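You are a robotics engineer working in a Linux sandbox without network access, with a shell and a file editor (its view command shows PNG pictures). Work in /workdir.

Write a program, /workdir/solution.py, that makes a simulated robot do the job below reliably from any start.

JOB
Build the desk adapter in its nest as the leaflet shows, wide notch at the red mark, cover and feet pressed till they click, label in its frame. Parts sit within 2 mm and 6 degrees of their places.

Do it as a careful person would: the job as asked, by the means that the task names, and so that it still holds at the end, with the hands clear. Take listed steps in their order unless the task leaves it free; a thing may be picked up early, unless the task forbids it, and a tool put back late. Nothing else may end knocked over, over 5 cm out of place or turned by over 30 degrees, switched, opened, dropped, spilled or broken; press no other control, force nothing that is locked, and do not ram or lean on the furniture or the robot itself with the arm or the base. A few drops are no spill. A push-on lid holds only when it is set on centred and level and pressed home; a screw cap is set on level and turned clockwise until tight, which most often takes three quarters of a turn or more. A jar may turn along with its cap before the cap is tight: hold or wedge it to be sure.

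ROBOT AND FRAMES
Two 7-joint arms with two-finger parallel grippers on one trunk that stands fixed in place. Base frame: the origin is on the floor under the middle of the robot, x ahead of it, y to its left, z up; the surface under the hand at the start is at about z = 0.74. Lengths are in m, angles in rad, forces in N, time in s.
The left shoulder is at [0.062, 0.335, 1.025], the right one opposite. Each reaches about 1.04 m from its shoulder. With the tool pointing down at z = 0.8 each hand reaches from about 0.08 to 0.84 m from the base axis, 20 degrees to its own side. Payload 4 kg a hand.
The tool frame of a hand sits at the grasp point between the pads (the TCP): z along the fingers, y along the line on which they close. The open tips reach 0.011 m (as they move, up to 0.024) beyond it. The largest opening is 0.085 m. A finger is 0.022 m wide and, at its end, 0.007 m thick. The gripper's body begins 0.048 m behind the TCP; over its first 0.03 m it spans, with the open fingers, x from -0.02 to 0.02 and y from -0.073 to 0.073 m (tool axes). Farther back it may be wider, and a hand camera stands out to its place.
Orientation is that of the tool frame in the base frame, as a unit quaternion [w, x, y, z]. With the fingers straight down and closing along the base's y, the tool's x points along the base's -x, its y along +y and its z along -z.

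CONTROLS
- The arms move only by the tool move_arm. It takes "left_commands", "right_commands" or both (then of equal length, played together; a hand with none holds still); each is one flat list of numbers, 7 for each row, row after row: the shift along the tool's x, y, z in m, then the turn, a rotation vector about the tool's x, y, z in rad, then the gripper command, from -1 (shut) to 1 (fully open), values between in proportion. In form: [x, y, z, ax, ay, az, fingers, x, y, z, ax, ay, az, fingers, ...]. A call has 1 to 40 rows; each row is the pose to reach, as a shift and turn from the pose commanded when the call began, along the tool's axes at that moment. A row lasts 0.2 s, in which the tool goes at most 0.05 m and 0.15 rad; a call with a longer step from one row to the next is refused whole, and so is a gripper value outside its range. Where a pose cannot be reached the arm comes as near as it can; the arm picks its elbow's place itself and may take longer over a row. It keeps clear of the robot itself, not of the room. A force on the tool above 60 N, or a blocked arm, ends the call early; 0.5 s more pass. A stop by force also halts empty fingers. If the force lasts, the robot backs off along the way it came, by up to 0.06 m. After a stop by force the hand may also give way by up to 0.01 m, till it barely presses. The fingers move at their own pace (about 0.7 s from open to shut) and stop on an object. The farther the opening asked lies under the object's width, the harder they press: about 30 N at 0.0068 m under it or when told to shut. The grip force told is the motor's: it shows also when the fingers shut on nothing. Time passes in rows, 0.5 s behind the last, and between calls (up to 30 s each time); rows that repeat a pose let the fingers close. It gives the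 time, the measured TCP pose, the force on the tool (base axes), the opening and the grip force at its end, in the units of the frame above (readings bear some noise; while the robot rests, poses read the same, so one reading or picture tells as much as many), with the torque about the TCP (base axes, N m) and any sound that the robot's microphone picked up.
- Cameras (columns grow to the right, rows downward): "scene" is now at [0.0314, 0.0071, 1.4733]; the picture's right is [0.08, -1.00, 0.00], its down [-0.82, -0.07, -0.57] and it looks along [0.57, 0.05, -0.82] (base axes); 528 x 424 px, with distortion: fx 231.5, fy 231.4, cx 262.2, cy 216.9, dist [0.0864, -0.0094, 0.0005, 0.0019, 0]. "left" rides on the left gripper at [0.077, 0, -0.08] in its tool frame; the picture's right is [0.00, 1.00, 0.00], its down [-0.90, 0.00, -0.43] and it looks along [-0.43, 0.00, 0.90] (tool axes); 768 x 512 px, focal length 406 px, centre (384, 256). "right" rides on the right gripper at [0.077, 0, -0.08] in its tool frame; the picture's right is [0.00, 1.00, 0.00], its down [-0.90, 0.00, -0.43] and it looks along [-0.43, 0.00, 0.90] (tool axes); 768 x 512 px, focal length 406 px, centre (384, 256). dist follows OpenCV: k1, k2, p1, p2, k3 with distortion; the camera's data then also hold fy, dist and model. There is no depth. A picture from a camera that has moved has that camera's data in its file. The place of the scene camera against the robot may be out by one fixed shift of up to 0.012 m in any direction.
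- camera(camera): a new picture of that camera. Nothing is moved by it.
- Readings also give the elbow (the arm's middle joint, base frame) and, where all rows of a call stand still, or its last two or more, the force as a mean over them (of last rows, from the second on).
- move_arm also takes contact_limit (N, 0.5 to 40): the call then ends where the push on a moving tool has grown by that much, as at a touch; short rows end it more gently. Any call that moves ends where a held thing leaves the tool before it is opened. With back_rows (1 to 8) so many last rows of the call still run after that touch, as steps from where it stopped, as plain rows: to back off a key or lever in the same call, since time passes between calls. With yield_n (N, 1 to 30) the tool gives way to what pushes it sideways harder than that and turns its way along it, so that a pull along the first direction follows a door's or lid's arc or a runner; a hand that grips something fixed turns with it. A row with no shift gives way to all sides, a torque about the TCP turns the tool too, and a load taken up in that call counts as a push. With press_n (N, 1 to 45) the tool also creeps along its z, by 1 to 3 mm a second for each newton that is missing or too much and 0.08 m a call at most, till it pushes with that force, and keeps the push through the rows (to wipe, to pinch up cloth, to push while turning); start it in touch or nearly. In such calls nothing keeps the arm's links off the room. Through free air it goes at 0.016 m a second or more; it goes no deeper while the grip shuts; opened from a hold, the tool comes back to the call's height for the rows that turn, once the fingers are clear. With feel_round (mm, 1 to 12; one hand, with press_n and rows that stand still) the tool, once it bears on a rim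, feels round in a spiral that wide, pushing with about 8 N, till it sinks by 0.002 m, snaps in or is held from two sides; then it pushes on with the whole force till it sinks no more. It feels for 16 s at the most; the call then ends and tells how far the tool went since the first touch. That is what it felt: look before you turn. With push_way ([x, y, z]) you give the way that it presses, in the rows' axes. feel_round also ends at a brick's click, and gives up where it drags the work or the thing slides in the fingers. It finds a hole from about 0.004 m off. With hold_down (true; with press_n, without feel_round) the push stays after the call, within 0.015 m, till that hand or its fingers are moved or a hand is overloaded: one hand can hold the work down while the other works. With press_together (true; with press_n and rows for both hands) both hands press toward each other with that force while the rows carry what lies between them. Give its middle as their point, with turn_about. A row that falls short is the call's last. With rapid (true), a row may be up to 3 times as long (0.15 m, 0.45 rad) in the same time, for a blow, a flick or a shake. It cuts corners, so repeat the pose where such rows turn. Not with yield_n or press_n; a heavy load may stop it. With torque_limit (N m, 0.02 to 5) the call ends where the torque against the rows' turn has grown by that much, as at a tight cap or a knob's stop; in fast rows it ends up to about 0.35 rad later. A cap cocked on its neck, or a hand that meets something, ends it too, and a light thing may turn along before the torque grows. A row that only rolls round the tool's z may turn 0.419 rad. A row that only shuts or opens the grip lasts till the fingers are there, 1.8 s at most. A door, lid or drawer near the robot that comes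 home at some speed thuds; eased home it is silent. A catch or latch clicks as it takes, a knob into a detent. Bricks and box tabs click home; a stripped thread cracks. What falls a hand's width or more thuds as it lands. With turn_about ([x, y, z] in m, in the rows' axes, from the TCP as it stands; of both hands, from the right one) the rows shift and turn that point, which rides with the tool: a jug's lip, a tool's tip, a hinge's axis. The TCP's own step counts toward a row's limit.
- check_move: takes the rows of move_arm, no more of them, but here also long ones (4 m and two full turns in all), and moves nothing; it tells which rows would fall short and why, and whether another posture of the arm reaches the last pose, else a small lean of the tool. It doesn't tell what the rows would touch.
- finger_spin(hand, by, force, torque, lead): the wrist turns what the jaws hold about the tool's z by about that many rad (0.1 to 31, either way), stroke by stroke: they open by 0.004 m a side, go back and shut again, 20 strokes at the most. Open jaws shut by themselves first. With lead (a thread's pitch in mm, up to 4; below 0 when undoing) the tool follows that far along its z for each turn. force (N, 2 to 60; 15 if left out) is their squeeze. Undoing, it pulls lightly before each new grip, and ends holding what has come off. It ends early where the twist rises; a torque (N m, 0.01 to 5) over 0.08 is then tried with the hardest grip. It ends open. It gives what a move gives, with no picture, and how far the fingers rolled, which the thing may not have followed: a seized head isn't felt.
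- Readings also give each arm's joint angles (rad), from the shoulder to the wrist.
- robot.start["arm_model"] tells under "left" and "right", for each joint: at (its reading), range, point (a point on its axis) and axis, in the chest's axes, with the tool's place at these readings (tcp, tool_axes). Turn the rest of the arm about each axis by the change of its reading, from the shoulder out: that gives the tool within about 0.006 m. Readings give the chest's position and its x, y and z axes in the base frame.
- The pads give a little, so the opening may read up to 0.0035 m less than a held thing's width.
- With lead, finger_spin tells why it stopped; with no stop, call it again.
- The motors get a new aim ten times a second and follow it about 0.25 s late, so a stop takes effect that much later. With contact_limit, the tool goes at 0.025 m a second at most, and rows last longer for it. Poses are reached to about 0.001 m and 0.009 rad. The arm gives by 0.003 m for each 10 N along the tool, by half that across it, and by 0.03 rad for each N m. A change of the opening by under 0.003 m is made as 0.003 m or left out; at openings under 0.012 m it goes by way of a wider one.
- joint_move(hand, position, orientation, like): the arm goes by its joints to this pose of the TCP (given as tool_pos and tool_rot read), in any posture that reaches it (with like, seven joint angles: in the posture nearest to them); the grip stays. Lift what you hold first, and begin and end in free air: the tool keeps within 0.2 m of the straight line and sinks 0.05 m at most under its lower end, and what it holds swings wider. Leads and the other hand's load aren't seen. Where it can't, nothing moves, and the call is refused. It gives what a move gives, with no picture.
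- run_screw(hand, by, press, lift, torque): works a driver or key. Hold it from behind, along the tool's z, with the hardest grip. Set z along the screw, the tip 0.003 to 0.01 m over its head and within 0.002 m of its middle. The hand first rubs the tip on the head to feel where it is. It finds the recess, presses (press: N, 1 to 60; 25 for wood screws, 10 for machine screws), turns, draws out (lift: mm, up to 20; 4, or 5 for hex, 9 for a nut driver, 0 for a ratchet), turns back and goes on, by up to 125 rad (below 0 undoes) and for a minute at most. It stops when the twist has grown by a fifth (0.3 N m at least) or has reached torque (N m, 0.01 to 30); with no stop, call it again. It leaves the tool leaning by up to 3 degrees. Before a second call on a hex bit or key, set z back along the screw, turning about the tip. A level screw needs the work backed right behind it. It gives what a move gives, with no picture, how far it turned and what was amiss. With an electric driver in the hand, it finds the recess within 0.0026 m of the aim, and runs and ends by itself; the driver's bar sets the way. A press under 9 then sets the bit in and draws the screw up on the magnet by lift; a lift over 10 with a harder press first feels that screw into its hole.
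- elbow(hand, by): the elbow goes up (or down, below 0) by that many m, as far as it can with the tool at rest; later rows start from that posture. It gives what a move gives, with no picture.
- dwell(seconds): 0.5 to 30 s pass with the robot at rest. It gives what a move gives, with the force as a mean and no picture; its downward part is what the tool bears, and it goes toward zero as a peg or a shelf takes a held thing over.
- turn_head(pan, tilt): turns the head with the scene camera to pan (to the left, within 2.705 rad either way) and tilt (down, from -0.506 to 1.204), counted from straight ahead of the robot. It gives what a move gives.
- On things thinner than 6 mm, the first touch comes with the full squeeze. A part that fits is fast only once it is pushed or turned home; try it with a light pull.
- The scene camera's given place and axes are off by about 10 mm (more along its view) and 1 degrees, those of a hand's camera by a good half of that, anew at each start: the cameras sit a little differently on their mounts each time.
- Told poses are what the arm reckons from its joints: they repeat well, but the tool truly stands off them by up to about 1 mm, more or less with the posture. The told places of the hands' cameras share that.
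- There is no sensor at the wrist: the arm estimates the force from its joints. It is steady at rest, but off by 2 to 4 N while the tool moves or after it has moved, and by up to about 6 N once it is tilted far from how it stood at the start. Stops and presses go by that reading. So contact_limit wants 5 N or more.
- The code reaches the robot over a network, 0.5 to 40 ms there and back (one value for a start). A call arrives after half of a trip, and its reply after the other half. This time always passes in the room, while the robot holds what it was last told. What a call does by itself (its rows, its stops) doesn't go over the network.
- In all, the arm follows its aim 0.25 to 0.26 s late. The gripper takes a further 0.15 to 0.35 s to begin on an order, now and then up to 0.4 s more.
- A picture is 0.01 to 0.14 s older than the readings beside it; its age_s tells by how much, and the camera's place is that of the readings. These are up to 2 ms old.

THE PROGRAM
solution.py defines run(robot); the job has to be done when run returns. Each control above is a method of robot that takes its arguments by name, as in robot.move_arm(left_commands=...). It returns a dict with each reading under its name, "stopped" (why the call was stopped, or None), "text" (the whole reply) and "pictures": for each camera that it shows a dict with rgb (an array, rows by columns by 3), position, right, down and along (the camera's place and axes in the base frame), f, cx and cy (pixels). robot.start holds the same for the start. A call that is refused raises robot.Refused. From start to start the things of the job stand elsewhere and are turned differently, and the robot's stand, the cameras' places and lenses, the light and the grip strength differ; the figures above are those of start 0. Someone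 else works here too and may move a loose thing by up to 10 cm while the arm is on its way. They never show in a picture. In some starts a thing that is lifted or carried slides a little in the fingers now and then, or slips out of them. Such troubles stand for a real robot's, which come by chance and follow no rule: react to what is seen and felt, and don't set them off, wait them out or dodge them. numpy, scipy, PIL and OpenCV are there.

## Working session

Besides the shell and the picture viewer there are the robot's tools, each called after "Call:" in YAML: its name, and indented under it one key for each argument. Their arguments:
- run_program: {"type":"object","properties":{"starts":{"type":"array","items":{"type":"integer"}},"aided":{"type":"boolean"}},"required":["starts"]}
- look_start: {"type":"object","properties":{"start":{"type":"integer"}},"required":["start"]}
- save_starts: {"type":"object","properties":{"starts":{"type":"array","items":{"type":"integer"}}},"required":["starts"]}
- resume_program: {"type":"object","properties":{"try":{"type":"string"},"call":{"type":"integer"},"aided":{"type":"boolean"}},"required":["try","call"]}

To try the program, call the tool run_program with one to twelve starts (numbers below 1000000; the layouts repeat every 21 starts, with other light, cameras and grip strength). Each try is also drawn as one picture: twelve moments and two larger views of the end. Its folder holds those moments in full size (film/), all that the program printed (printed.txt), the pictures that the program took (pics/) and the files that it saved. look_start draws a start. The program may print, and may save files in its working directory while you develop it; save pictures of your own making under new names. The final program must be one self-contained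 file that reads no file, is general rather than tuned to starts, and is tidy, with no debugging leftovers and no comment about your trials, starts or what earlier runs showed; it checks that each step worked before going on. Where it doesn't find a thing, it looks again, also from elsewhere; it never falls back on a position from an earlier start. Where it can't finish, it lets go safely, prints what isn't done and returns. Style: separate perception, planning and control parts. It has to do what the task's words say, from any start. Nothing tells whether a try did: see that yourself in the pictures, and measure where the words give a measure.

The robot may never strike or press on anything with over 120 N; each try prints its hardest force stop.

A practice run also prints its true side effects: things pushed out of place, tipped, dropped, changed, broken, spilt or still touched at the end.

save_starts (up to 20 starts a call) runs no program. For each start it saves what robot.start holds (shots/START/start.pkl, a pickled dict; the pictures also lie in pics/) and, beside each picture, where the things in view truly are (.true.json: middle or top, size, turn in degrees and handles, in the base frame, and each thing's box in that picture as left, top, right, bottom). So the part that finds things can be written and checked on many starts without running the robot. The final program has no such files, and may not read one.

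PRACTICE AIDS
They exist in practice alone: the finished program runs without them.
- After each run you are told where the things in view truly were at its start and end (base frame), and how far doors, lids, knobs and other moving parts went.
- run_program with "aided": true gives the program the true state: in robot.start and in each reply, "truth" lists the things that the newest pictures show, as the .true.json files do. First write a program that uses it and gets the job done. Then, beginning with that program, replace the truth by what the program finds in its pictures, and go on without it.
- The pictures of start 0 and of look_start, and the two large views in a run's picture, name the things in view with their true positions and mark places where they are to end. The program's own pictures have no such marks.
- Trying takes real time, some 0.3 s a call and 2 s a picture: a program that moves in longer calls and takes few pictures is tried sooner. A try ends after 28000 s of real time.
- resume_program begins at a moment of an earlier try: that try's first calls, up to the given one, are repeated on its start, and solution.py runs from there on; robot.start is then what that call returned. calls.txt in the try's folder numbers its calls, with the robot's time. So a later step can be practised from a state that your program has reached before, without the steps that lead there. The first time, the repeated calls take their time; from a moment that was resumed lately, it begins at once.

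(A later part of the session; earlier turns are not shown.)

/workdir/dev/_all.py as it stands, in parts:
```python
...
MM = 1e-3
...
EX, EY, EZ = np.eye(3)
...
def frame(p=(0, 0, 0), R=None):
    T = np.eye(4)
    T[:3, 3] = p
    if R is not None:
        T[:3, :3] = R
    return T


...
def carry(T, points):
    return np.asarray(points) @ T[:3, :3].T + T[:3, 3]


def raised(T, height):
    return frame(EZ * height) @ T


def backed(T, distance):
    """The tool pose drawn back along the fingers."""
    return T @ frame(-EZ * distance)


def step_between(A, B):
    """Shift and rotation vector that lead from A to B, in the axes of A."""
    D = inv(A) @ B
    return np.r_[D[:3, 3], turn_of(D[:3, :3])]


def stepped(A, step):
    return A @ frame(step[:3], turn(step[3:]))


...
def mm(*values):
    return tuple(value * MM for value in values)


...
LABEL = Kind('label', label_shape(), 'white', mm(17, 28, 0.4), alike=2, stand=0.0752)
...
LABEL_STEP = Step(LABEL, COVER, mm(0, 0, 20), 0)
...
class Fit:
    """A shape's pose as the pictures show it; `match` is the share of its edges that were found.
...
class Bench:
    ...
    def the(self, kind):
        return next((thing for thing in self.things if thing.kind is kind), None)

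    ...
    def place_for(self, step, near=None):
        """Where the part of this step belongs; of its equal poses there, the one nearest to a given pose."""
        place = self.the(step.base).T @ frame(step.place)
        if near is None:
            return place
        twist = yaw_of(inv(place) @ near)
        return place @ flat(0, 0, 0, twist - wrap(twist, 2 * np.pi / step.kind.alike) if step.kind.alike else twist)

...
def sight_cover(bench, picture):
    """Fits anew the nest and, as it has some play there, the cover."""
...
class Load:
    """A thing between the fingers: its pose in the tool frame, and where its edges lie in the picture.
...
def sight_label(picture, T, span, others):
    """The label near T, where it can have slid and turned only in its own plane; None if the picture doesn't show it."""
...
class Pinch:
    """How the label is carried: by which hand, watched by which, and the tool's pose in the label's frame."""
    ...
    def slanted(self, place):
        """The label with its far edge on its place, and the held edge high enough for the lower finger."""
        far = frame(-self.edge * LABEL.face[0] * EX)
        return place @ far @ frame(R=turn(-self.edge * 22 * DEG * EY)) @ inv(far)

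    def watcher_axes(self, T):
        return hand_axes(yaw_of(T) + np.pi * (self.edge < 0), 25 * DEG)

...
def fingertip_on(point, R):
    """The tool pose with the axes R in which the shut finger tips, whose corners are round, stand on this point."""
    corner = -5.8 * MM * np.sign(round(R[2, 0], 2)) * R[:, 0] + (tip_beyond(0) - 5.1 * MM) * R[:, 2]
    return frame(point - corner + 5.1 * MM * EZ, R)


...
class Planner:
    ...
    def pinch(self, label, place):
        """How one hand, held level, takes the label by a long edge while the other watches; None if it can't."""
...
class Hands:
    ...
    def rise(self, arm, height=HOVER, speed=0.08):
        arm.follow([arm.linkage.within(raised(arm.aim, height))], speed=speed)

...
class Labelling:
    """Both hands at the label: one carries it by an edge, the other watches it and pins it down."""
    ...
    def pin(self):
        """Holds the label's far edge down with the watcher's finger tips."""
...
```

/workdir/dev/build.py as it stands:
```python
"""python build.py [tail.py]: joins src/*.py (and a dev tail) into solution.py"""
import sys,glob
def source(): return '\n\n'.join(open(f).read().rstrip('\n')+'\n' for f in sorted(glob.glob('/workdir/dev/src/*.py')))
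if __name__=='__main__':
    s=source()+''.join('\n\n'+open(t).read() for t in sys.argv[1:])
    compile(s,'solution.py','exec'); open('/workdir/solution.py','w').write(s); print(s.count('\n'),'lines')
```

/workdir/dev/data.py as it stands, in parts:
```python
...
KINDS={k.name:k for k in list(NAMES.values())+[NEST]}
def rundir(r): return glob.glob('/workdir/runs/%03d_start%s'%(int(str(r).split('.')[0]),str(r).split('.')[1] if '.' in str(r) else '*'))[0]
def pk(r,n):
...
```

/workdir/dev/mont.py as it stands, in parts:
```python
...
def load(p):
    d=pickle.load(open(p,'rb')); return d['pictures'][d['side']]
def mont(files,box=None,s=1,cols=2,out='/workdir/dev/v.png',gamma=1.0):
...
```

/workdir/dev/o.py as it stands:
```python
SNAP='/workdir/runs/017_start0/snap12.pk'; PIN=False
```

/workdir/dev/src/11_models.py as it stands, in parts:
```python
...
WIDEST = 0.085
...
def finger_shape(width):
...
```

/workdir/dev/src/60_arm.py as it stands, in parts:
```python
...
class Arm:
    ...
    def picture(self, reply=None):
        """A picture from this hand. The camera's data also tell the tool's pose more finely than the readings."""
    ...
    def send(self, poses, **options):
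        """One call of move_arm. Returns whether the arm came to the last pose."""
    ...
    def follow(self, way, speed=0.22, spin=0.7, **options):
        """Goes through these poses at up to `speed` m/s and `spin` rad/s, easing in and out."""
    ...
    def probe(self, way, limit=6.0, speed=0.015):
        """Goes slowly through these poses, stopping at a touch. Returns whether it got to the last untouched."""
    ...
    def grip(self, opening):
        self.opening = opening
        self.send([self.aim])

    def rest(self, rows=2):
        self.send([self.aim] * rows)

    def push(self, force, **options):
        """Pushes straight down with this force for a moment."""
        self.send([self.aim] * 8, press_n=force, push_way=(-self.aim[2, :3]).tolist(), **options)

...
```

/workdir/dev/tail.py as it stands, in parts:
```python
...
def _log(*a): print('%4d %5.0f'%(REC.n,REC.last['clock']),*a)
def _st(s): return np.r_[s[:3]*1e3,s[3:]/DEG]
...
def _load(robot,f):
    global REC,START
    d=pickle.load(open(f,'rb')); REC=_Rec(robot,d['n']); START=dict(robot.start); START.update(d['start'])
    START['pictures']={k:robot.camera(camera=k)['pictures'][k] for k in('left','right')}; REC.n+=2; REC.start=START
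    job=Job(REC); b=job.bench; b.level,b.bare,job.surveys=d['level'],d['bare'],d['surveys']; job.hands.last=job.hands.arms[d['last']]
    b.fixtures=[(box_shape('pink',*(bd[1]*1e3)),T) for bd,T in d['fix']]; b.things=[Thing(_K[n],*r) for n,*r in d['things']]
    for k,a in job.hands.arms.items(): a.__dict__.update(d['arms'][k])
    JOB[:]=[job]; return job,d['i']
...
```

Call:
resume_program:
  try: "017_start0"
  call: 289
  aided: true

```text
start 0: the program ran to its end; ended at 485 s after 37 calls; force stops 0; side effects: desk label is still touched; picture: runs/020_start0/film.png
truly, at the start (base frame, m): lower shell middle [0.424, -0.122, 0.749], turned 119.0 degrees; shield channel middle [0.697, -0.167, 0.752], turned -123.0 degrees; finished circuit board middle [0.403, -0.001, 0.75], turned 62.0 degrees; grey inlet middle [0.737, 0.03, 0.752], turned 7.0 degrees; orange output block middle [0.737, -0.069, 0.752], turned 153.0 degrees; blue thermal pad middle [0.706, 0.192, 0.759], turned -88.0 degrees; copper shield can middle [0.538, -0.197, 0.752], turned 22.0 degrees; rating label middle [0.529, 0.361, 0.816], turned -88.0 degrees; desk adapter cover middle [0.416, 0.137, 0.75], turned 26.0 degrees; rubber foot middle [0.584, 0.256, 0.746], turned -26.0 degrees; rubber foot middle [0.602, -0.015, 0.746], turned 26.0 degrees; rubber foot middle [0.503, 0.225, 0.746], turned -3.0 degrees; rubber foot middle [0.721, 0.37, 0.746], turned -37.0 degrees; label feeder middle [0.584, 0.362, 0.777], turned -88.0 degrees; brown capacitor middle [0.596, 0.521, 0.764], turned -90.0 degrees; mains inlet middle [0.532, 0.508, 0.758], turned -90.0 degrees
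truly, at the end (base frame, m): lower shell middle [0.609, 0.085, 0.761], turned -90.0 degrees; orange output block middle [0.556, 0.085, 0.767], turned -90.0 degrees; rating label middle [0.594, 0.047, 0.809], turned -91.0 degrees; desk adapter cover middle [0.609, 0.085, 0.78], turned -90.0 degrees; rubber foot middle [0.658, 0.104, 0.793], turned -115.0 degrees; rubber foot middle [0.56, 0.066, 0.793], turned -61.0 degrees; rubber foot middle [0.56, 0.104, 0.793], turned -96.0 degrees; rubber foot middle [0.658, 0.066, 0.793], turned -130.0 degrees; small parts holder middle [0.705, 0.237, 0.749], turned -88.0 degrees; label feeder middle [0.584, 0.362, 0.777], turned -88.0 degrees; leaflet middle [0.884, 0.203, 0.873], turned -86.0 degrees; mains inlet middle [0.532, 0.508, 0.758], turned -90.0 degrees; yellow transformer middle [0.662, 0.515, 0.762], turned -90.0 degrees; brown capacitor middle [0.596, 0.521, 0.764], turned -90.0 degrees; pink parts holder middle [0.6, 0.553, 0.745], turned -90.0 degrees
 293   439 close True feeder [588.03 362.87 738.37] y-88 t0 s0.84 m0.14
 293   439 place [607.13  85.67 789.44] -90.01995812860173
 293   439 right [[-0.34  0.   -0.94  0.03]
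 [-0.94  0.    0.34 -0.03]
 [ 0.    1.    0.    0.  ]
 [ 0.    0.    0.    1.  ]]
 295   451  UNFOLD True right [0.768, 0.986, -0.007, 1.778, 0.508, -1.232, 1.398]
 299   459  probe True F [ 1.  -2.1 -0.6] end [-0.18  0.45 -0.19]
 302   463 take True
 303   463 taken [('label', [0.49, 0.359, 0.828], -88.0, 2), ('cover', [0.609, 0.085, 0.78], -90.0, 0)] belief [489.55 359.34 828.85] y-88.4 t0.9 F [ 2.  -0.7 -2.3] w 0.0004
 312   474 lined [('label', [0.61, 0.087, 0.8], -90.0, 24), ('cover', [0.609, 0.085, 0.78], -90.0, 0)] belief [609.9   86.91 800.08] y-90.2 t22.7 F [ 1.  -0.8  1. ] w 0.0004
 312   474 place [609.37  85.32 789.32] -90.07359982756914
SAVED AT 312
 313   476  probe True F [-0.2 -0.9  4.9] end [1.93 1.35 2.21]
 314   476 down [('label', [0.61, 0.087, 0.797], -91.0, 21), ('cover', [0.609, 0.085, 0.78], -90.0, 0)] belief [609.91  86.9  797.19] y-90.3 t21.8 F [-0.2 -0.9  4.9] w 0.0008
 316   478 opened [('label', [0.61, 0.087, 0.798], -91.0, 21), ('cover', [0.609, 0.085, 0.78], -90.0, 0)] belief [609.91  86.9  797.19] y-90.3 t21.8 F [0.8 0.2 2.8] w 0.0044
 318   479 back0 [('label', [0.607, 0.083, 0.8], -91.0, 17), ('cover', [0.609, 0.085, 0.78], -90.0, 0)] belief [609.91  86.9  797.19] y-90.3 t21.8 F [2.1 3.1 2.6] w 0.0047
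 320   480 back1 [('label', [0.605, 0.078, 0.798], -91.0, 21), ('cover', [0.609, 0.085, 0.78], -90.0, 0)] belief [609.91  86.9  797.19] y-90.3 t21.8 F [1.2 2.7 1.3] w 0.0047
 322   482 back2 [('label', [0.604, 0.072, 0.798], -91.0, 22), ('cover', [0.609, 0.085, 0.78], -90.0, 0)] belief [609.91  86.9  797.19] y-90.3 t21.8 F [ 1.1  0.8 -1.2] w 0.0047
 324   483 back3 [('label', [0.603, 0.068, 0.8], -91.0, 22), ('cover', [0.609, 0.085, 0.78], -90.0, 0)] belief [609.91  86.9  797.19] y-90.3 t21.8 F [ 1.   0.3 -0.7] w 0.0047
 326   485 back [('label', [0.594, 0.047, 0.809], -91.0, 22), ('cover', [0.609, 0.085, 0.78], -90.0, 0)] belief [609.91  86.9  797.19] y-90.3 t21.8 F [ 1.5 -0.7 -0.7] w 0.0047
```

```bash
cd /workdir/dev; ls /workdir/runs/020_start0/ ; cat mont.py; python - <<'EOF'
import pickle,cv2,numpy as np,glob
fs=sorted(glob.glob('/workdir/runs/020_start0/p03*.pk')); print(fs)
ims=[]
for n in (303,312,314,316,318,326):
    d=pickle.load(open('/workdir/runs/020_start0/p%04d.pk'%n,'rb')); im=cv2.imdecode(d['jpg'],1)[:,:,::-1]
    ims.append(im[60:380,184:584])
cv2.imwrite('v.png',cv2.resize(np.vstack([np.hstack(ims[:3]),np.hstack(ims[3:])]),None,fx=1.3,fy=1.3))
EOF
```

```text
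calls.txt
film
film.png
lb.pk
p0000left.pk
p0000right.pk
p0293.pk
p0298.pk
p0302.pk
p0303.pk
p0307.pk
p0309.pk
p0311.pk
p0312.pk
p0314.pk
p0316.pk
p0318.pk
p0320.pk
p0322.pk
p0324.pk
p0326.pk
pics
printed.txt
snap13.pk
solution.py
import sys,pickle
from PIL import Image
def load(p):
    d=pickle.load(open(p,'rb')); return d['pictures'][d['side']]
def mont(files,box=None,s=1,cols=2,out='/workdir/dev/v.png',gamma=1.0):
    import numpy as np
    ims=[]
    for f in files:
        a=load(f)['rgb'] if isinstance(f,str) and f.endswith('pkl') else (np.array(Image.open(f).convert('RGB')) if isinstance(f,str) else f)
        if gamma!=1: a=(255*(a/255.)**gamma).astype('uint8')
        i=Image.fromarray(a)
        if box: i=i.crop(box)
        ims.append(i.resize((int(i.width*s),int(i.height*s)),Image.LANCZOS))
    w,h=max(i.width for i in ims),max(i.height for i in ims)
    W=Image.new('RGB',(w*cols,h*((len(ims)+cols-1)//cols)))
    for k,i in enumerate(ims): W.paste(i,(w*(k%cols),h*(k//cols)))
    W.save(out)
['/workdir/runs/020_start0/p0302.pk', '/workdir/runs/020_start0/p0303.pk', '/workdir/runs/020_start0/p0307.pk', '/workdir/runs/020_start0/p0309.pk', '/workdir/runs/020_start0/p0311.pk', '/workdir/runs/020_start0/p0312.pk', '/workdir/runs/020_start0/p0314.pk', '/workdir/runs/020_start0/p0316.pk', '/workdir/runs/020_start0/p0318.pk', '/workdir/runs/020_start0/p0320.pk', '/workdir/runs/020_start0/p0322.pk', '/workdir/runs/020_start0/p0324.pk', '/workdir/runs/020_start0/p0326.pk']
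```

View /workdir/dev/v.png

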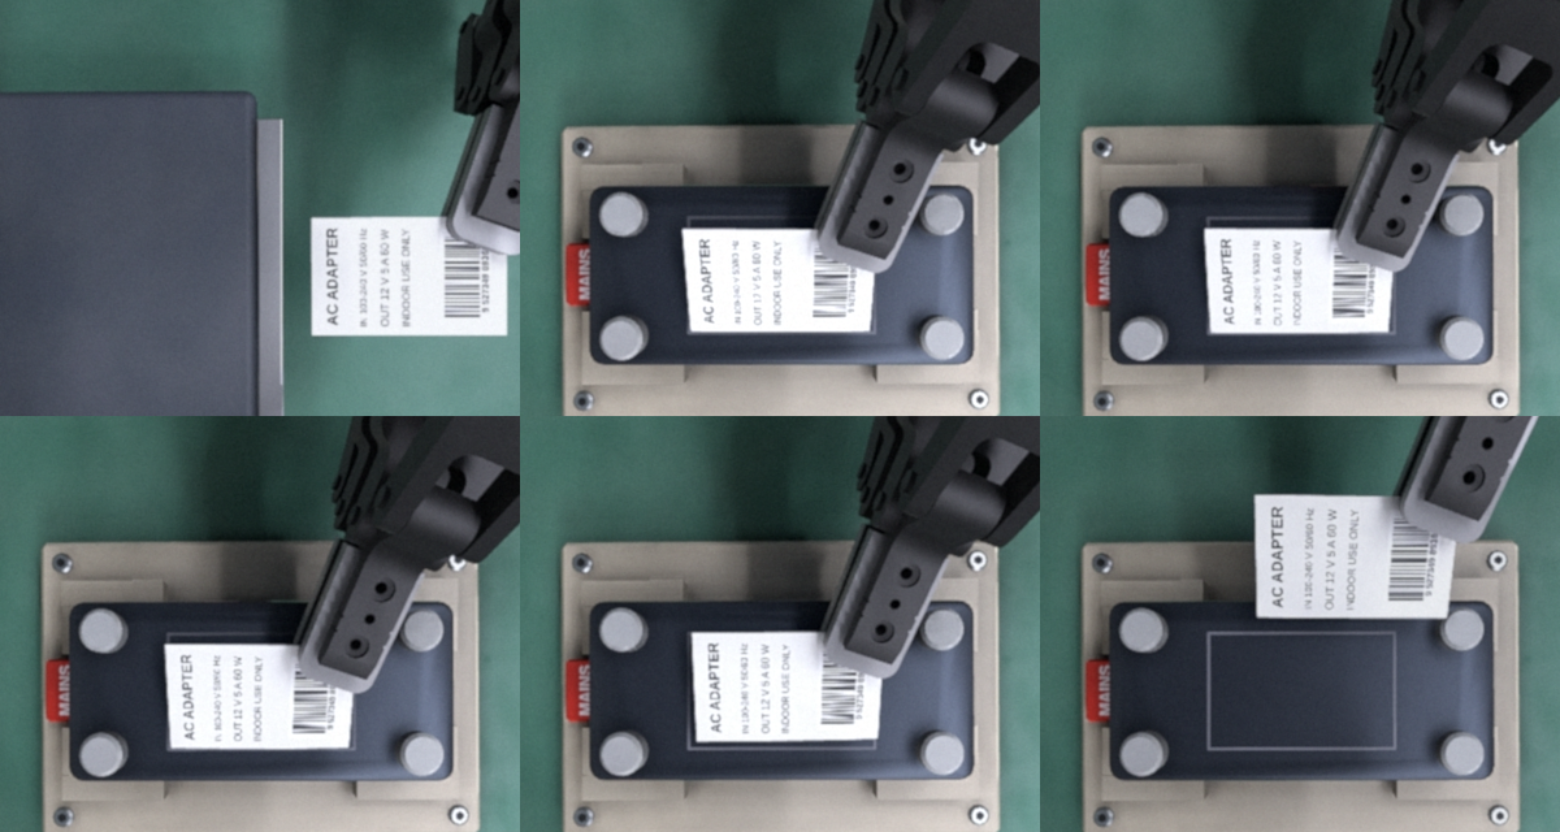

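```bash
cd /workdir/dev; cat > x_label3.py <<'EOF'
def _lt(tag,job,lb,pic=True):
    if pic: lb.watcher.picture()
    t=[t for t in REC.truth or [] if 'rating' in t['name']]
    _log(tag,[(x['centre'],x['yaw'],x['tilt']) for x in t],'F',lb.arm.force,lb.watcher.force,'w',lb.arm.width,'z',lb.arm.pose[2,3].round(4),lb.watcher.pose[:3,3]*1e3)
def _lb(robot):
    job,i=_load(robot,SNAP+'/snap13.pk'); b=job.bench; h=job.hands
    s,w,g,e,aim,lp,T=pickle.load(open(SNAP+'/lb.pk','rb')); label=b.the(LABEL); lb=Labelling(h,label,Pinch(s,w,g,e)); lb.arm.load=Load(label,0.0,lp)
    return job,lb,aim
def run(robot):
    job,lb,aim=_lb(robot)
    lb.arm.probe([raised(aim,-1*MM)],5,0.005); _lt('down',job,lb)
    lb.pin(); _lt('pinned',job,lb)
    lb.arm.load=None; lb.arm.grip(5*MM); _lt('opened',job,lb)
    for k in range(4):
        lb.arm.follow([backed(lb.arm.aim,0.005)],speed=0.015); _lt('back%d'%k,job,lb)
    lb.arm.follow([backed(lb.arm.aim,0.025)],speed=0.05); _lt('back',job,lb)
    job.hands.rise(lb.watcher); lb.watcher.grip(WIDEST); _lt('up',job,lb)
EOF
echo "SNAP='/workdir/runs/020_start0'" > o.py; python build.py tail.py hooks.py o.py x_label3.py
cat > pm.py <<'EOF'
"""pm.py run n n n [-b x0,y0,x1,y1] [-s scale] [-c cols]: montage of saved pictures"""
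import pickle,cv2,numpy as np,glob,sys
a=sys.argv[1:]; o={}
while len(a)>3 and a[-2].startswith('-'): o[a[-2]]=a[-1]; a=a[:-2]
r,_,s=a[0].partition('.'); d=glob.glob('/workdir/runs/%03d_start%s'%(int(r),s or '*'))[0]
x0,y0,x1,y1=eval(o.get('-b','0,0,768,512')); c=int(o.get('-c',3)); ims=[]
for n in a[1:]:
    im=cv2.imdecode(pickle.load(open(d+'/p%04d.pk'%int(n),'rb'))['jpg'],1)[y0:y1,x0:x1,::-1]
    im=cv2.resize((255*(im/255.)**float(o.get('-g',.8))).astype('u1'),None,fx=float(o.get('-s',1)),fy=float(o.get('-s',1)),interpolation=cv2.INTER_CUBIC)
    ims.append(cv2.putText(im,n,(4,16),0,.5,(0,255,255),1))
c=min(c,len(ims)); ims+=[ims[0]*0]*(-len(ims)%c)
cv2.imwrite('/workdir/dev/v.png',np.vstack([np.hstack(ims[k:k+c]) for k in range(0,len(ims),c)]))
EOF
```

```text
2262 lines
```

Call:
resume_program:
  try: "020_start0"
  call: 312
  aided: true

```text
start 0: the program ran to its end; ended at 495 s after 24 calls; force stops 0; side effects: none; picture: runs/021_start0/film.png
truly, at the start (base frame, m): lower shell middle [0.424, -0.122, 0.749], turned 119.0 degrees; shield channel middle [0.697, -0.167, 0.752], turned -123.0 degrees; finished circuit board middle [0.403, -0.001, 0.75], turned 62.0 degrees; grey inlet middle [0.737, 0.03, 0.752], turned 7.0 degrees; orange output block middle [0.737, -0.069, 0.752], turned 153.0 degrees; blue thermal pad middle [0.706, 0.192, 0.759], turned -88.0 degrees; copper shield can middle [0.538, -0.197, 0.752], turned 22.0 degrees; rating label middle [0.529, 0.361, 0.816], turned -88.0 degrees; desk adapter cover middle [0.416, 0.137, 0.75], turned 26.0 degrees; rubber foot middle [0.584, 0.256, 0.746], turned -26.0 degrees; rubber foot middle [0.602, -0.015, 0.746], turned 26.0 degrees; rubber foot middle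 [0.503, 0.225, 0.746], turned -3.0 degrees; rubber foot middle [0.721, 0.37, 0.746], turned -37.0 degrees; label feeder middle [0.584, 0.362, 0.777], turned -88.0 degrees; brown capacitor middle [0.596, 0.521, 0.764], turned -90.0 degrees; mains inlet middle [0.532, 0.508, 0.758], turned -90.0 degrees
truly, at the end (base frame, m): lower shell middle [0.609, 0.085, 0.761], turned -90.0 degrees; orange output block middle [0.556, 0.085, 0.767], turned -89.0 degrees; rating label middle [0.609, 0.083, 0.791], turned -94.0 degrees; desk adapter cover middle [0.609, 0.085, 0.78], turned -90.0 degrees; rubber foot middle [0.658, 0.104, 0.793], turned -115.0 degrees; rubber foot middle [0.56, 0.066, 0.793], turned -61.0 degrees; rubber foot middle [0.56, 0.104, 0.793], turned -96.0 degrees; rubber foot middle [0.658, 0.066, 0.793], turned -130.0 degrees; small parts holder middle [0.705, 0.237, 0.749], turned -88.0 degrees; label feeder middle [0.584, 0.362, 0.777], turned -88.0 degrees; leaflet middle [0.884, 0.203, 0.873], turned -86.0 degrees; mains inlet middle [0.532, 0.508, 0.758], turned -90.0 degrees; yellow transformer middle [0.662, 0.515, 0.762], turned -90.0 degrees; brown capacitor middle [0.596, 0.521, 0.764], turned -90.0 degrees
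 315   476  probe True F [ 0.9 -0.4  5.4] end [1.73 1.15 2.11]
 316   476 down [([0.609, 0.087, 0.797], -91.0, 21)] F [ 0.9 -0.4  5.4] [-0.6  0.5 -0.2] w 0.0008 z 0.8089 [607.16 122.37 864.98]
      #319 {'contact_limit': 5} stopped in row 5 (left hand): the force on the tool changed by as much as was asked; the commanded pose now lies on the row's line, as far along as the tool got
 319   481  probe False F [-0.2 -2.3  2.3] end [-0.85  1.62  7.71]
 321   483 pinned [([0.61, 0.086, 0.798], -91.0, 22)] F [ 0.9 -0.4  5.4] [-1.3 -1.7  7.8] w 0.0008 z 0.8089 [597.16 100.01 818.26]
 323   485 opened [([0.61, 0.086, 0.797], -91.0, 22)] F [ 2.  -1.7  4.1] [-1.3 -1.7  7.8] w 0.0044 z 0.8108 [597.31 100.02 817.96]
 325   486 back0 [([0.609, 0.085, 0.797], -93.0, 21)] F [2.  1.7 2. ] [-1.3 -1.7  7.8] w 0.0044 z 0.8107 [597.17  99.75 817.84]
 327   488 back1 [([0.609, 0.084, 0.795], -93.0, 16)] F [ 2.1  0.  -1.3] [-1.3 -1.7  7.8] w 0.0047 z 0.8119 [597.26  99.81 817.36]
 329   489 back2 [([0.609, 0.083, 0.792], -94.0, 5)] F [ 1.7  1.2 -1. ] [-1.3 -1.7  7.8] w 0.0047 z 0.8138 [597.38  99.75 816.97]
 331   490 back3 [([0.609, 0.083, 0.792], -94.0, 5)] F [ 2.5  1.5 -1.7] [-1.3 -1.7  7.8] w 0.0047 z 0.8159 [597.37  99.74 816.97]
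 333   492 back [([0.609, 0.083, 0.792], -94.0, 5)] F [1.4 0.6 0.1] [-1.3 -1.7  7.8] w 0.0047 z 0.8244 [597.38  99.74 816.97]
 336   495 up [([0.609, 0.083, 0.791], -94.0, 0)] F [1.4 0.6 0.1] [ 0.4 -0.5 -0.6] w 0.0047 z 0.8244 [596.64 100.35 863.17]
```

```bash
cd /workdir/dev; python pm.py 21 321 325 327 329 333 336 -b 134,60,634,460
```

```text
(no output)
```

View /workdir/dev/v.png

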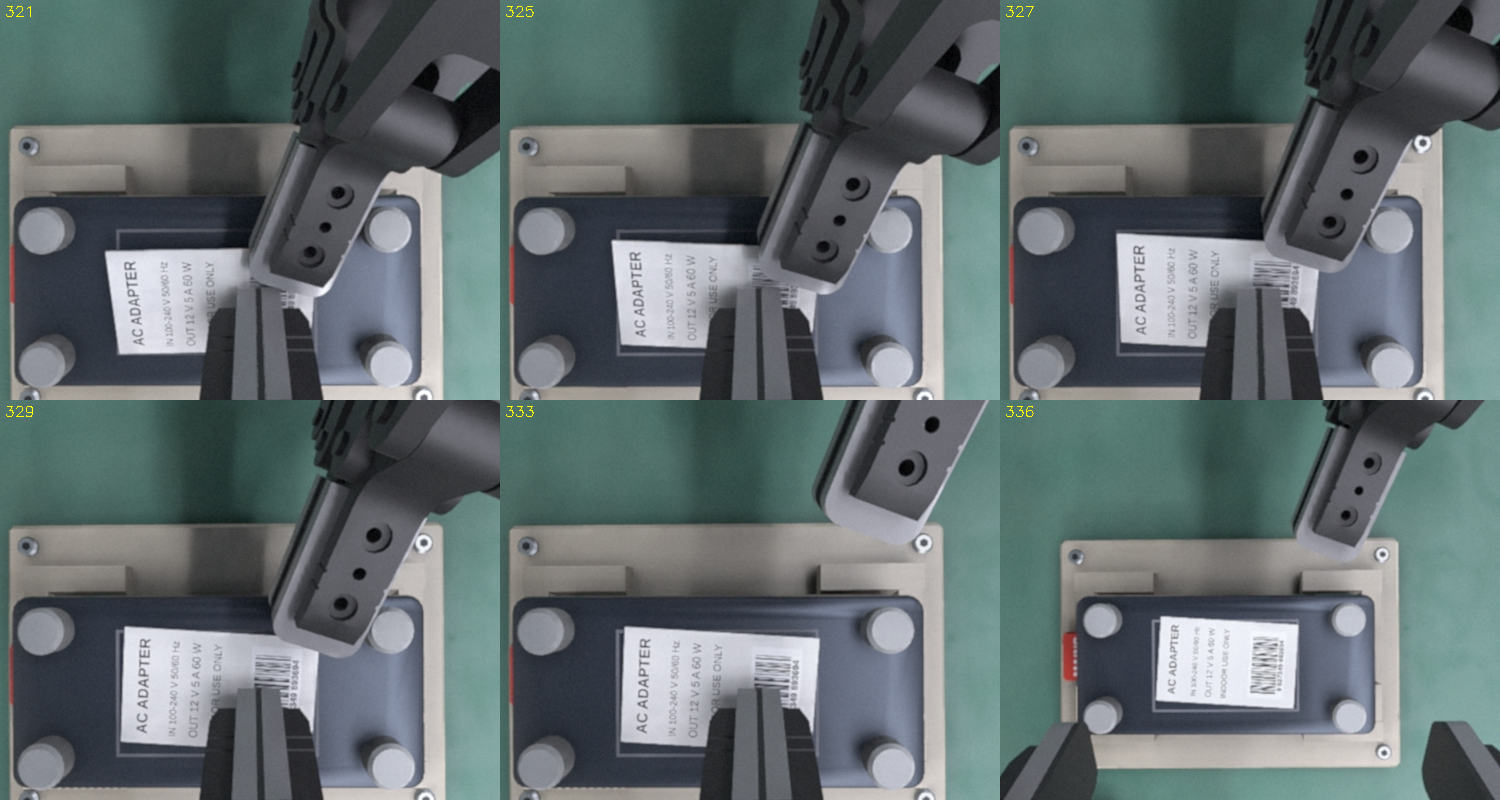

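```bash
cd /workdir/dev; cat > x_label3.py <<'EOF'
def _lt(tag,job,lb,pic=True,flatz=False):
    p=lb.watcher.picture(); b=job.bench; sight_cover(b,p); place=b.place_for(LABEL_STEP)
    t=[t for t in REC.truth or [] if 'rating' in t['name']]
    g=place if flatz else lb.pinch.slanted(place)
    oth=[(finger_shape(round(lb.arm.width,4)),lb.arm.pose,2.5*MM)]
    T=sight_label(p,g,6*MM,oth)
    if T is not None and not flatz: T=Fit(LABEL.shape,T,[p],(3*MM,3*MM,MM,0.03,0.2,0.1),(4,2),oth,T).T
    far=frame(-lb.pinch.edge*17*MM*EX)
    _log(tag,[(x['centre'],x['yaw'],x['tilt']) for x in t],T is not None and _st(step_between(place@far,T@far)),'F',lb.arm.force,lb.watcher.force[2],'z',lb.arm.pose[2,3].round(4),lb.watcher.pose[2,3].round(4))
def _lb(robot):
    job,i=_load(robot,SNAP+'/snap13.pk'); b=job.bench; h=job.hands
    s,w,g,e,aim,lp,T=pickle.load(open(SNAP+'/lb.pk','rb')); label=b.the(LABEL); lb=Labelling(h,label,Pinch(s,w,g,e)); lb.arm.load=Load(label,0.0,lp)
    return job,lb,aim
def run(robot):
    job,lb,aim=_lb(robot)
    lb.arm.probe([raised(aim,-1*MM)],5,0.005); _lt('down',job,lb)
    w=lb.watcher; place=job.bench.place_for(LABEL_STEP)
    T=fingertip_on(carry(place,mm(PX*lb.pinch.edge,PY,2)),lb.pinch.watcher_axes(place))
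    w.grip(0.0); w.follow([raised(T,0.02),raised(T,6*MM)],speed=0.06); w.probe([raised(stepped(T,w.lag),-5*MM)],5,0.01); w.push(PF,hold_down=True)
    _lt('pinned',job,lb)
    if WAIT: robot.dwell(seconds=WAIT)
    lb.arm.load=None; lb.arm.grip(5*MM); _lt('opened',job,lb)
    lb.arm.follow([backed(lb.arm.aim,0.04)],speed=SP); _lt('back',job,lb)
    job.hands.rise(w); w.grip(WIDEST); _lt('up',job,lb,flatz=True)
EOF
echo "SNAP='/workdir/runs/020_start0'; PX=-14; PY=-12; PF=20; SP=0.1; WAIT=0" > o.py; python build.py tail.py hooks.py o.py x_label3.py; python - <<'EOF'
from PIL import Image
i=Image.open('/workdir/start0/pics/000_scene.png'); print(i.size)
EOF
ls /workdir/runs | head -8; ls /workdir/runs/002*/ /workdir/runs/003*/ | head -40
```

```text
2269 lines
(528, 424)
002_start1
004_start0
005_start0
006_start0
008_start10
009_start0
010_start0
011_start0
/workdir/runs/002_start1/:
picsls: cannot access '/workdir/runs/003*/': No such file or directory
```

Call:
resume_program:
  try: "020_start0"
  call: 312
  aided: true

```text
start 0: the program ran to its end; ended at 490 s after 16 calls; force stops 0; side effects: none; picture: runs/022_start0/film.png
truly, at the start (base frame, m): lower shell middle [0.424, -0.122, 0.749], turned 119.0 degrees; shield channel middle [0.697, -0.167, 0.752], turned -123.0 degrees; finished circuit board middle [0.403, -0.001, 0.75], turned 62.0 degrees; grey inlet middle [0.737, 0.03, 0.752], turned 7.0 degrees; orange output block middle [0.737, -0.069, 0.752], turned 153.0 degrees; blue thermal pad middle [0.706, 0.192, 0.759], turned -88.0 degrees; copper shield can middle [0.538, -0.197, 0.752], turned 22.0 degrees; rating label middle [0.529, 0.361, 0.816], turned -88.0 degrees; desk adapter cover middle [0.416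, 0.137, 0.75], turned 26.0 degrees; rubber foot middle [0.584, 0.256, 0.746], turned -26.0 degrees; rubber foot middle [0.602, -0.015, 0.746], turned 26.0 degrees; rubber foot middle [0.503, 0.225, 0.746], turned -3.0 degrees; rubber foot middle [0.721, 0.37, 0.746], turned -37.0 degrees; label feeder middle [0.584, 0.362, 0.777], turned -88.0 degrees; brown capacitor middle [0.596, 0.521, 0.764], turned -90.0 degrees; mains inlet middle [0.532, 0.508, 0.758], turned -90.0 degrees
truly, at the end (base frame, m): lower shell middle [0.609, 0.085, 0.761], turned -90.0 degrees; orange output block middle [0.556, 0.085, 0.767], turned -90.0 degrees; rating label middle [0.611, 0.084, 0.791], turned -90.0 degrees; desk adapter cover middle [0.609, 0.085, 0.78], turned -90.0 degrees; rubber foot middle [0.658, 0.104, 0.793], turned -115.0 degrees; rubber foot middle [0.56, 0.066, 0.793], turned -61.0 degrees; rubber foot middle [0.56, 0.104, 0.793], turned -96.0 degrees; rubber foot middle [0.658, 0.066, 0.793], turned -130.0 degrees; small parts holder middle [0.705, 0.237, 0.749], turned -88.0 degrees; label feeder middle [0.584, 0.362, 0.777], turned -88.0 degrees; leaflet middle [0.884, 0.203, 0.873], turned -86.0 degrees; mains inlet middle [0.532, 0.508, 0.758], turned -90.0 degrees; yellow transformer middle [0.662, 0.515, 0.762], turned -90.0 degrees; brown capacitor middle [0.596, 0.521, 0.764], turned -90.0 degrees
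 315   476  probe True F [ 0.8 -0.4  4.9] end [2.23 1.35 2.01]
 316   476 down [([0.61, 0.087, 0.797], -90.0, 21)] [ -0.81   0.5    2.76  -0.03 -19.03   0.31] F [ 0.8 -0.4  4.9] -0.2 z 0.8088 0.865
      #319 {'contact_limit': 5} stopped in row 5 (left hand): the force on the tool changed by as much as was asked; the commanded pose now lies on the row's line, as far along as the tool got
 319   481  probe False F [ 0.5 -3.6  1.8] end [-0.86  1.49  6.59]
 321   483 pinned [([0.61, 0.086, 0.797], -90.0, 23)] [  0.44   0.83   1.65  -1.06 -21.84   0.25] F [ 0.8 -0.4  4.9] 20.0 z 0.8088 0.8166
 323   485 opened [([0.611, 0.086, 0.797], -90.0, 23)] [  0.6    0.98   1.6   -0.66 -21.94   0.31] F [ 3.8 -0.6  2.9] 20.0 z 0.8107 0.8165
 325   487 back [([0.611, 0.084, 0.792], -90.0, 5)] [  4.02   0.76   0.84   5.63 -18.78  -3.72] F [1.8 0.4 0.2] 20.0 z 0.8227 0.8164
 328   490 up [([0.611, 0.084, 0.791], -90.0, 0)] [ 1.    1.17  2.35  0.73  0.92 -0.36] F [1.8 0.4 0.2] -1.1 z 0.8227 0.8549
```

```bash
cd /workdir/dev; ls /workdir/runs/002_start1/pics /workdir/runs/004_start0 /workdir/runs/004_start0/pics /workdir/runs/005_start0/pics | head -60; ls /workdir/dev/*.png /workdir/*.png 2>/dev/null
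```

```text
/workdir/runs/002_start1/pics:
000_left.json
000_left.png
000_right.json
000_right.png
000_scene.json
000_scene.png

/workdir/runs/004_start0:
calls.txt
film
film.png
leaf0.pkl
leaf1.pkl
leaf10.pkl
leaf11.pkl
leaf2.pkl
leaf3.pkl
leaf4.pkl
leaf5.pkl
leaf6.pkl
leaf7.pkl
leaf8.pkl
leaf9.pkl
pics
printed.txt
solution.py

/workdir/runs/004_start0/pics:
000_left.json
000_left.png
000_right.json
000_right.png
000_scene.json
000_scene.png
003_right.json
003_right.png
006_right.json
006_right.png
008_right.json
008_right.png
010_right.json
010_right.png
013_right.json
013_right.png
015_right.json
015_right.png
017_right.json
017_right.png
019_right.json
019_right.png
022_right.json
022_right.png
024_right.json
024_right.png
026_right.json
026_right.png
029_right.json
029_right.png

/workdir/dev/scenes.png
/workdir/dev/v.png
/workdir/dev/v2.png
/workdir/dev/v3.png
```

```bash
cd /workdir/dev; python - <<'EOF'
from mont import *
mont(['/workdir/runs/004_start0/leaf%d.pkl'%k for k in range(12)],s=0.5,cols=4)
EOF
```

```text
Traceback (most recent call last):
  File "<stdin>", line 2, in <module>
  File "/workdir/dev/mont.py", line 9, in mont
    a=load(f)['rgb'] if isinstance(f,str) and f.endswith('pkl') else (np.array(Image.open(f).convert('RGB')) if isinstance(f,str) else f)
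      ~~~~^^^
  File "/workdir/dev/mont.py", line 4, in load
    d=pickle.load(open(p,'rb')); return d['pictures'][d['side']]
                                                      ~^^^^^^^^
KeyError: 'side'
```

View /workdir/dev/v.png

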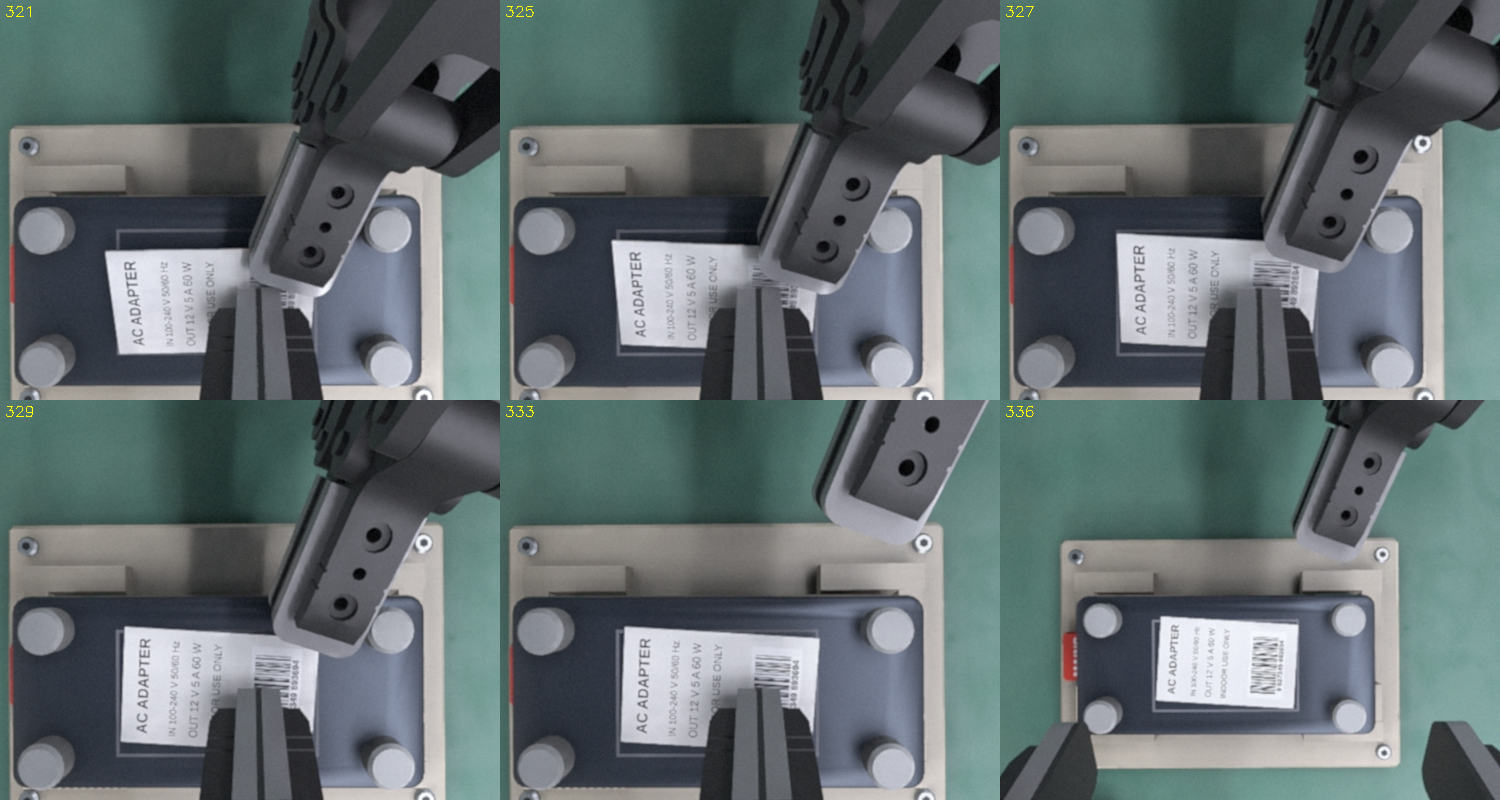

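```bash
cd /workdir/dev; python - <<'EOF'
from mont import *
import glob
mont(sorted(glob.glob('/workdir/runs/004_start0/pics/0[0-9][0-9]_right.png'))[1:],s=0.5,cols=4)
EOF
```

```text
(no output)
```

View /workdir/dev/v.png

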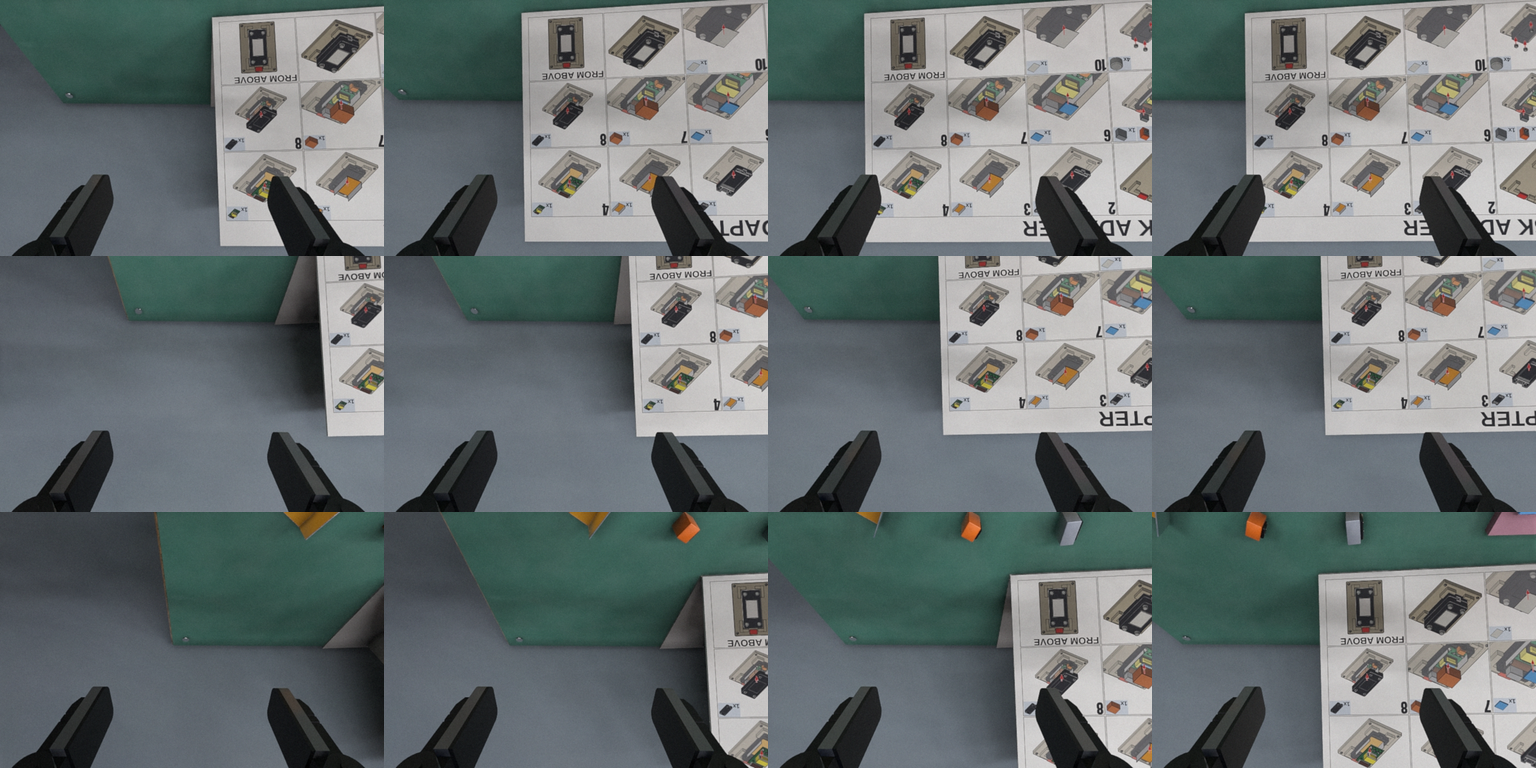

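```bash
cd /workdir/dev; cat >> x_label3.py <<'EOF'
    for force,d in ((3,(0,-3,0)),(3,(-3,0,0)),(20,(0,0,0)),(3,(0,3,0)),(10,(3,0,0))):
        T=fingertip_on(carry(place,mm(0,0,1)),lb.pinch.watcher_axes(place))
        w.opening=0; w.follow([raised(T,0.02)],speed=0.03); w.rest(); w.follow([raised(T,5*MM)],speed=0.06); w.probe([raised(stepped(T,w.lag),-5*MM)],5,0.01); w.push(force)
        p0=w.pose; A=w.aim; sh=place[:3,:3]@mm(*d)
        w.send([frame(sh*min(1,k/4))@A for k in range(1,7)],press_n=force,push_way=(-w.aim[2,:3]).tolist()); _log('slid',force,d,(w.pose-p0)[:3,3]@place[:3,:3]*1e3,w.force)
        job.hands.rise(w); w.grip(0.06); _lt('up',job,lb,flatz=True)
EOF
echo "SNAP='/workdir/runs/020_start0'; PX=-14; PY=-12; PF=20; SP=0.1; WAIT=0" > o.py; python build.py tail.py hooks.py o.py x_label3.py
```

```text
2275 lines
```

Call:
resume_program:
  try: "020_start0"
  call: 312
  aided: true

```text
start 0: the program ran to its end; ended at 555 s after 61 calls; force stops 0; side effects: none; picture: runs/023_start0/film.png
truly, at the start (base frame, m): lower shell middle [0.424, -0.122, 0.749], turned 119.0 degrees; shield channel middle [0.697, -0.167, 0.752], turned -123.0 degrees; finished circuit board middle [0.403, -0.001, 0.75], turned 62.0 degrees; grey inlet middle [0.737, 0.03, 0.752], turned 7.0 degrees; orange output block middle [0.737, -0.069, 0.752], turned 153.0 degrees; blue thermal pad middle [0.706, 0.192, 0.759], turned -88.0 degrees; copper shield can middle [0.538, -0.197, 0.752], turned 22.0 degrees; rating label middle [0.529, 0.361, 0.816], turned -88.0 degrees; desk adapter cover middle [0.416, 0.137, 0.75], turned 26.0 degrees; rubber foot middle [0.584, 0.256, 0.746], turned -26.0 degrees; rubber foot middle [0.602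, -0.015, 0.746], turned 26.0 degrees; rubber foot middle [0.503, 0.225, 0.746], turned -3.0 degrees; rubber foot middle [0.721, 0.37, 0.746], turned -37.0 degrees; label feeder middle [0.584, 0.362, 0.777], turned -88.0 degrees; brown capacitor middle [0.596, 0.521, 0.764], turned -90.0 degrees; mains inlet middle [0.532, 0.508, 0.758], turned -90.0 degrees
truly, at the end (base frame, m): lower shell middle [0.611, 0.085, 0.761], turned -90.0 degrees; orange output block middle [0.557, 0.085, 0.767], turned -90.0 degrees; rating label middle [0.611, 0.083, 0.791], turned -91.0 degrees; desk adapter cover middle [0.611, 0.085, 0.78], turned -90.0 degrees; rubber foot middle [0.66, 0.104, 0.793], turned -115.0 degrees; rubber foot middle [0.562, 0.066, 0.793], turned -61.0 degrees; rubber foot middle [0.562, 0.104, 0.793], turned -96.0 degrees; rubber foot middle [0.66, 0.066, 0.793], turned -130.0 degrees; small parts holder middle [0.705, 0.237, 0.749], turned -88.0 degrees; label feeder middle [0.584, 0.362, 0.777], turned -88.0 degrees; leaflet middle [0.884, 0.203, 0.873], turned -86.0 degrees; mains inlet middle [0.532, 0.508, 0.758], turned -90.0 degrees; yellow transformer middle [0.662, 0.515, 0.762], turned -90.0 degrees; brown capacitor middle [0.596, 0.521, 0.764], turned -90.0 degrees
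8.9 z 0.8111 0.8167
 325   487 back [([0.611, 0.083, 0.791], -91.0, 0)] [  4.43  -0.18   2.73  -4.57 -18.65   0.08] F [2.  0.5 0.3] 18.9 z 0.8232 0.8166
 328   490 up [([0.61, 0.084, 0.791], -91.0, 0)] [ 1.61  0.88  2.56  0.13  2.38 -0.81] F [2.  0.5 0.3] -1.0 z 0.8232 0.8554
      #332 {'contact_limit': 5} stopped in row 5 (left hand): the force on the tool changed by as much as was asked; the commanded pose now lies on the row's line, as far along as the tool got
 332   496  probe False F [-0.4 -1.8  3.4] end [-1.65 -0.46  7.29]
 334   500 slid 3 (0, -3, 0) [ 0.  -3.1 -0.2] [ 0.6 -1.9  3.8]
 337   503 up [([0.611, 0.084, 0.791], -91.0, 0)] [ 1.75  1.03  2.57  0.42  2.12 -1.02] F [2.  0.5 0.3] 0.0 z 0.8232 0.8668
      #341 {'contact_limit': 5} stopped in row 4 (left hand): the force on the tool changed by as much as was asked; the commanded pose now lies on the row's line, as far along as the tool got
 341   509  probe False F [-2.1 -1.3  1.5] end [-0.09  0.17  6.29]
 343   513 slid 3 (-3, 0, 0) [-2.2 -0.2  0. ] [-1.9 -3.6  3.1]
 346   516 up [([0.611, 0.085, 0.791], -91.0, 0)] [ 1.7   1.07  2.51  0.5   2.39 -1.02] F [2.  0.5 0.3] 0.3 z 0.8232 0.8661
      #350 {'contact_limit': 5} stopped in row 4 (left hand): the force on the tool changed by as much as was asked; the commanded pose now lies on the row's line, as far along as the tool got
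 350   522  probe False F [ 1.4 -2.3  0.8] end [0.   1.62 6.52]
 352   526 slid 20 (0, 0, 0) [ 0.1  0.  -0. ] [-4.9  1.1 20.1]
 355   529 up [([0.611, 0.084, 0.791], -91.0, 0)] [ 1.83  1.02  2.43  0.44  2.23 -0.95] F [2.  0.5 0.3] 0.2 z 0.8232 0.8549
      #359 {'contact_limit': 5} stopped in row 5 (left hand): the force on the tool changed by as much as was asked; the commanded pose now lies on the row's line, as far along as the tool got
 359   535  probe False F [-0.1 -1.3  3.1] end [0.33 0.01 6.55]
 361   539 slid 3 (0, 3, 0) [-0.3  2.1 -0.1] [-2.1 -1.8  4.2]
 364   542 up [([0.611, 0.084, 0.791], -91.0, 0)] [ 1.77  1.02  2.41  0.22  2.16 -0.84] F [2.  0.5 0.3] 0.9 z 0.8232 0.8669
      #368 {'contact_limit': 5} stopped in row 4 (left hand): the force on the tool changed by as much as was asked; the commanded pose now lies on the row's line, as far along as the tool got
 368   548  probe False F [0.2 0.4 0.9] end [0.76 0.09 6.39]
 370   552 slid 10 (3, 0, 0) [ 1.2  0.8 -0. ] [-2.2  3.9  9.8]
 373   555 up [([0.611, 0.083, 0.791], -91.0, 0)] [ 1.85  1.02  2.48  0.56  2.08 -1.05] F [2.  0.5 0.3] -2.2 z 0.8232 0.8614
```

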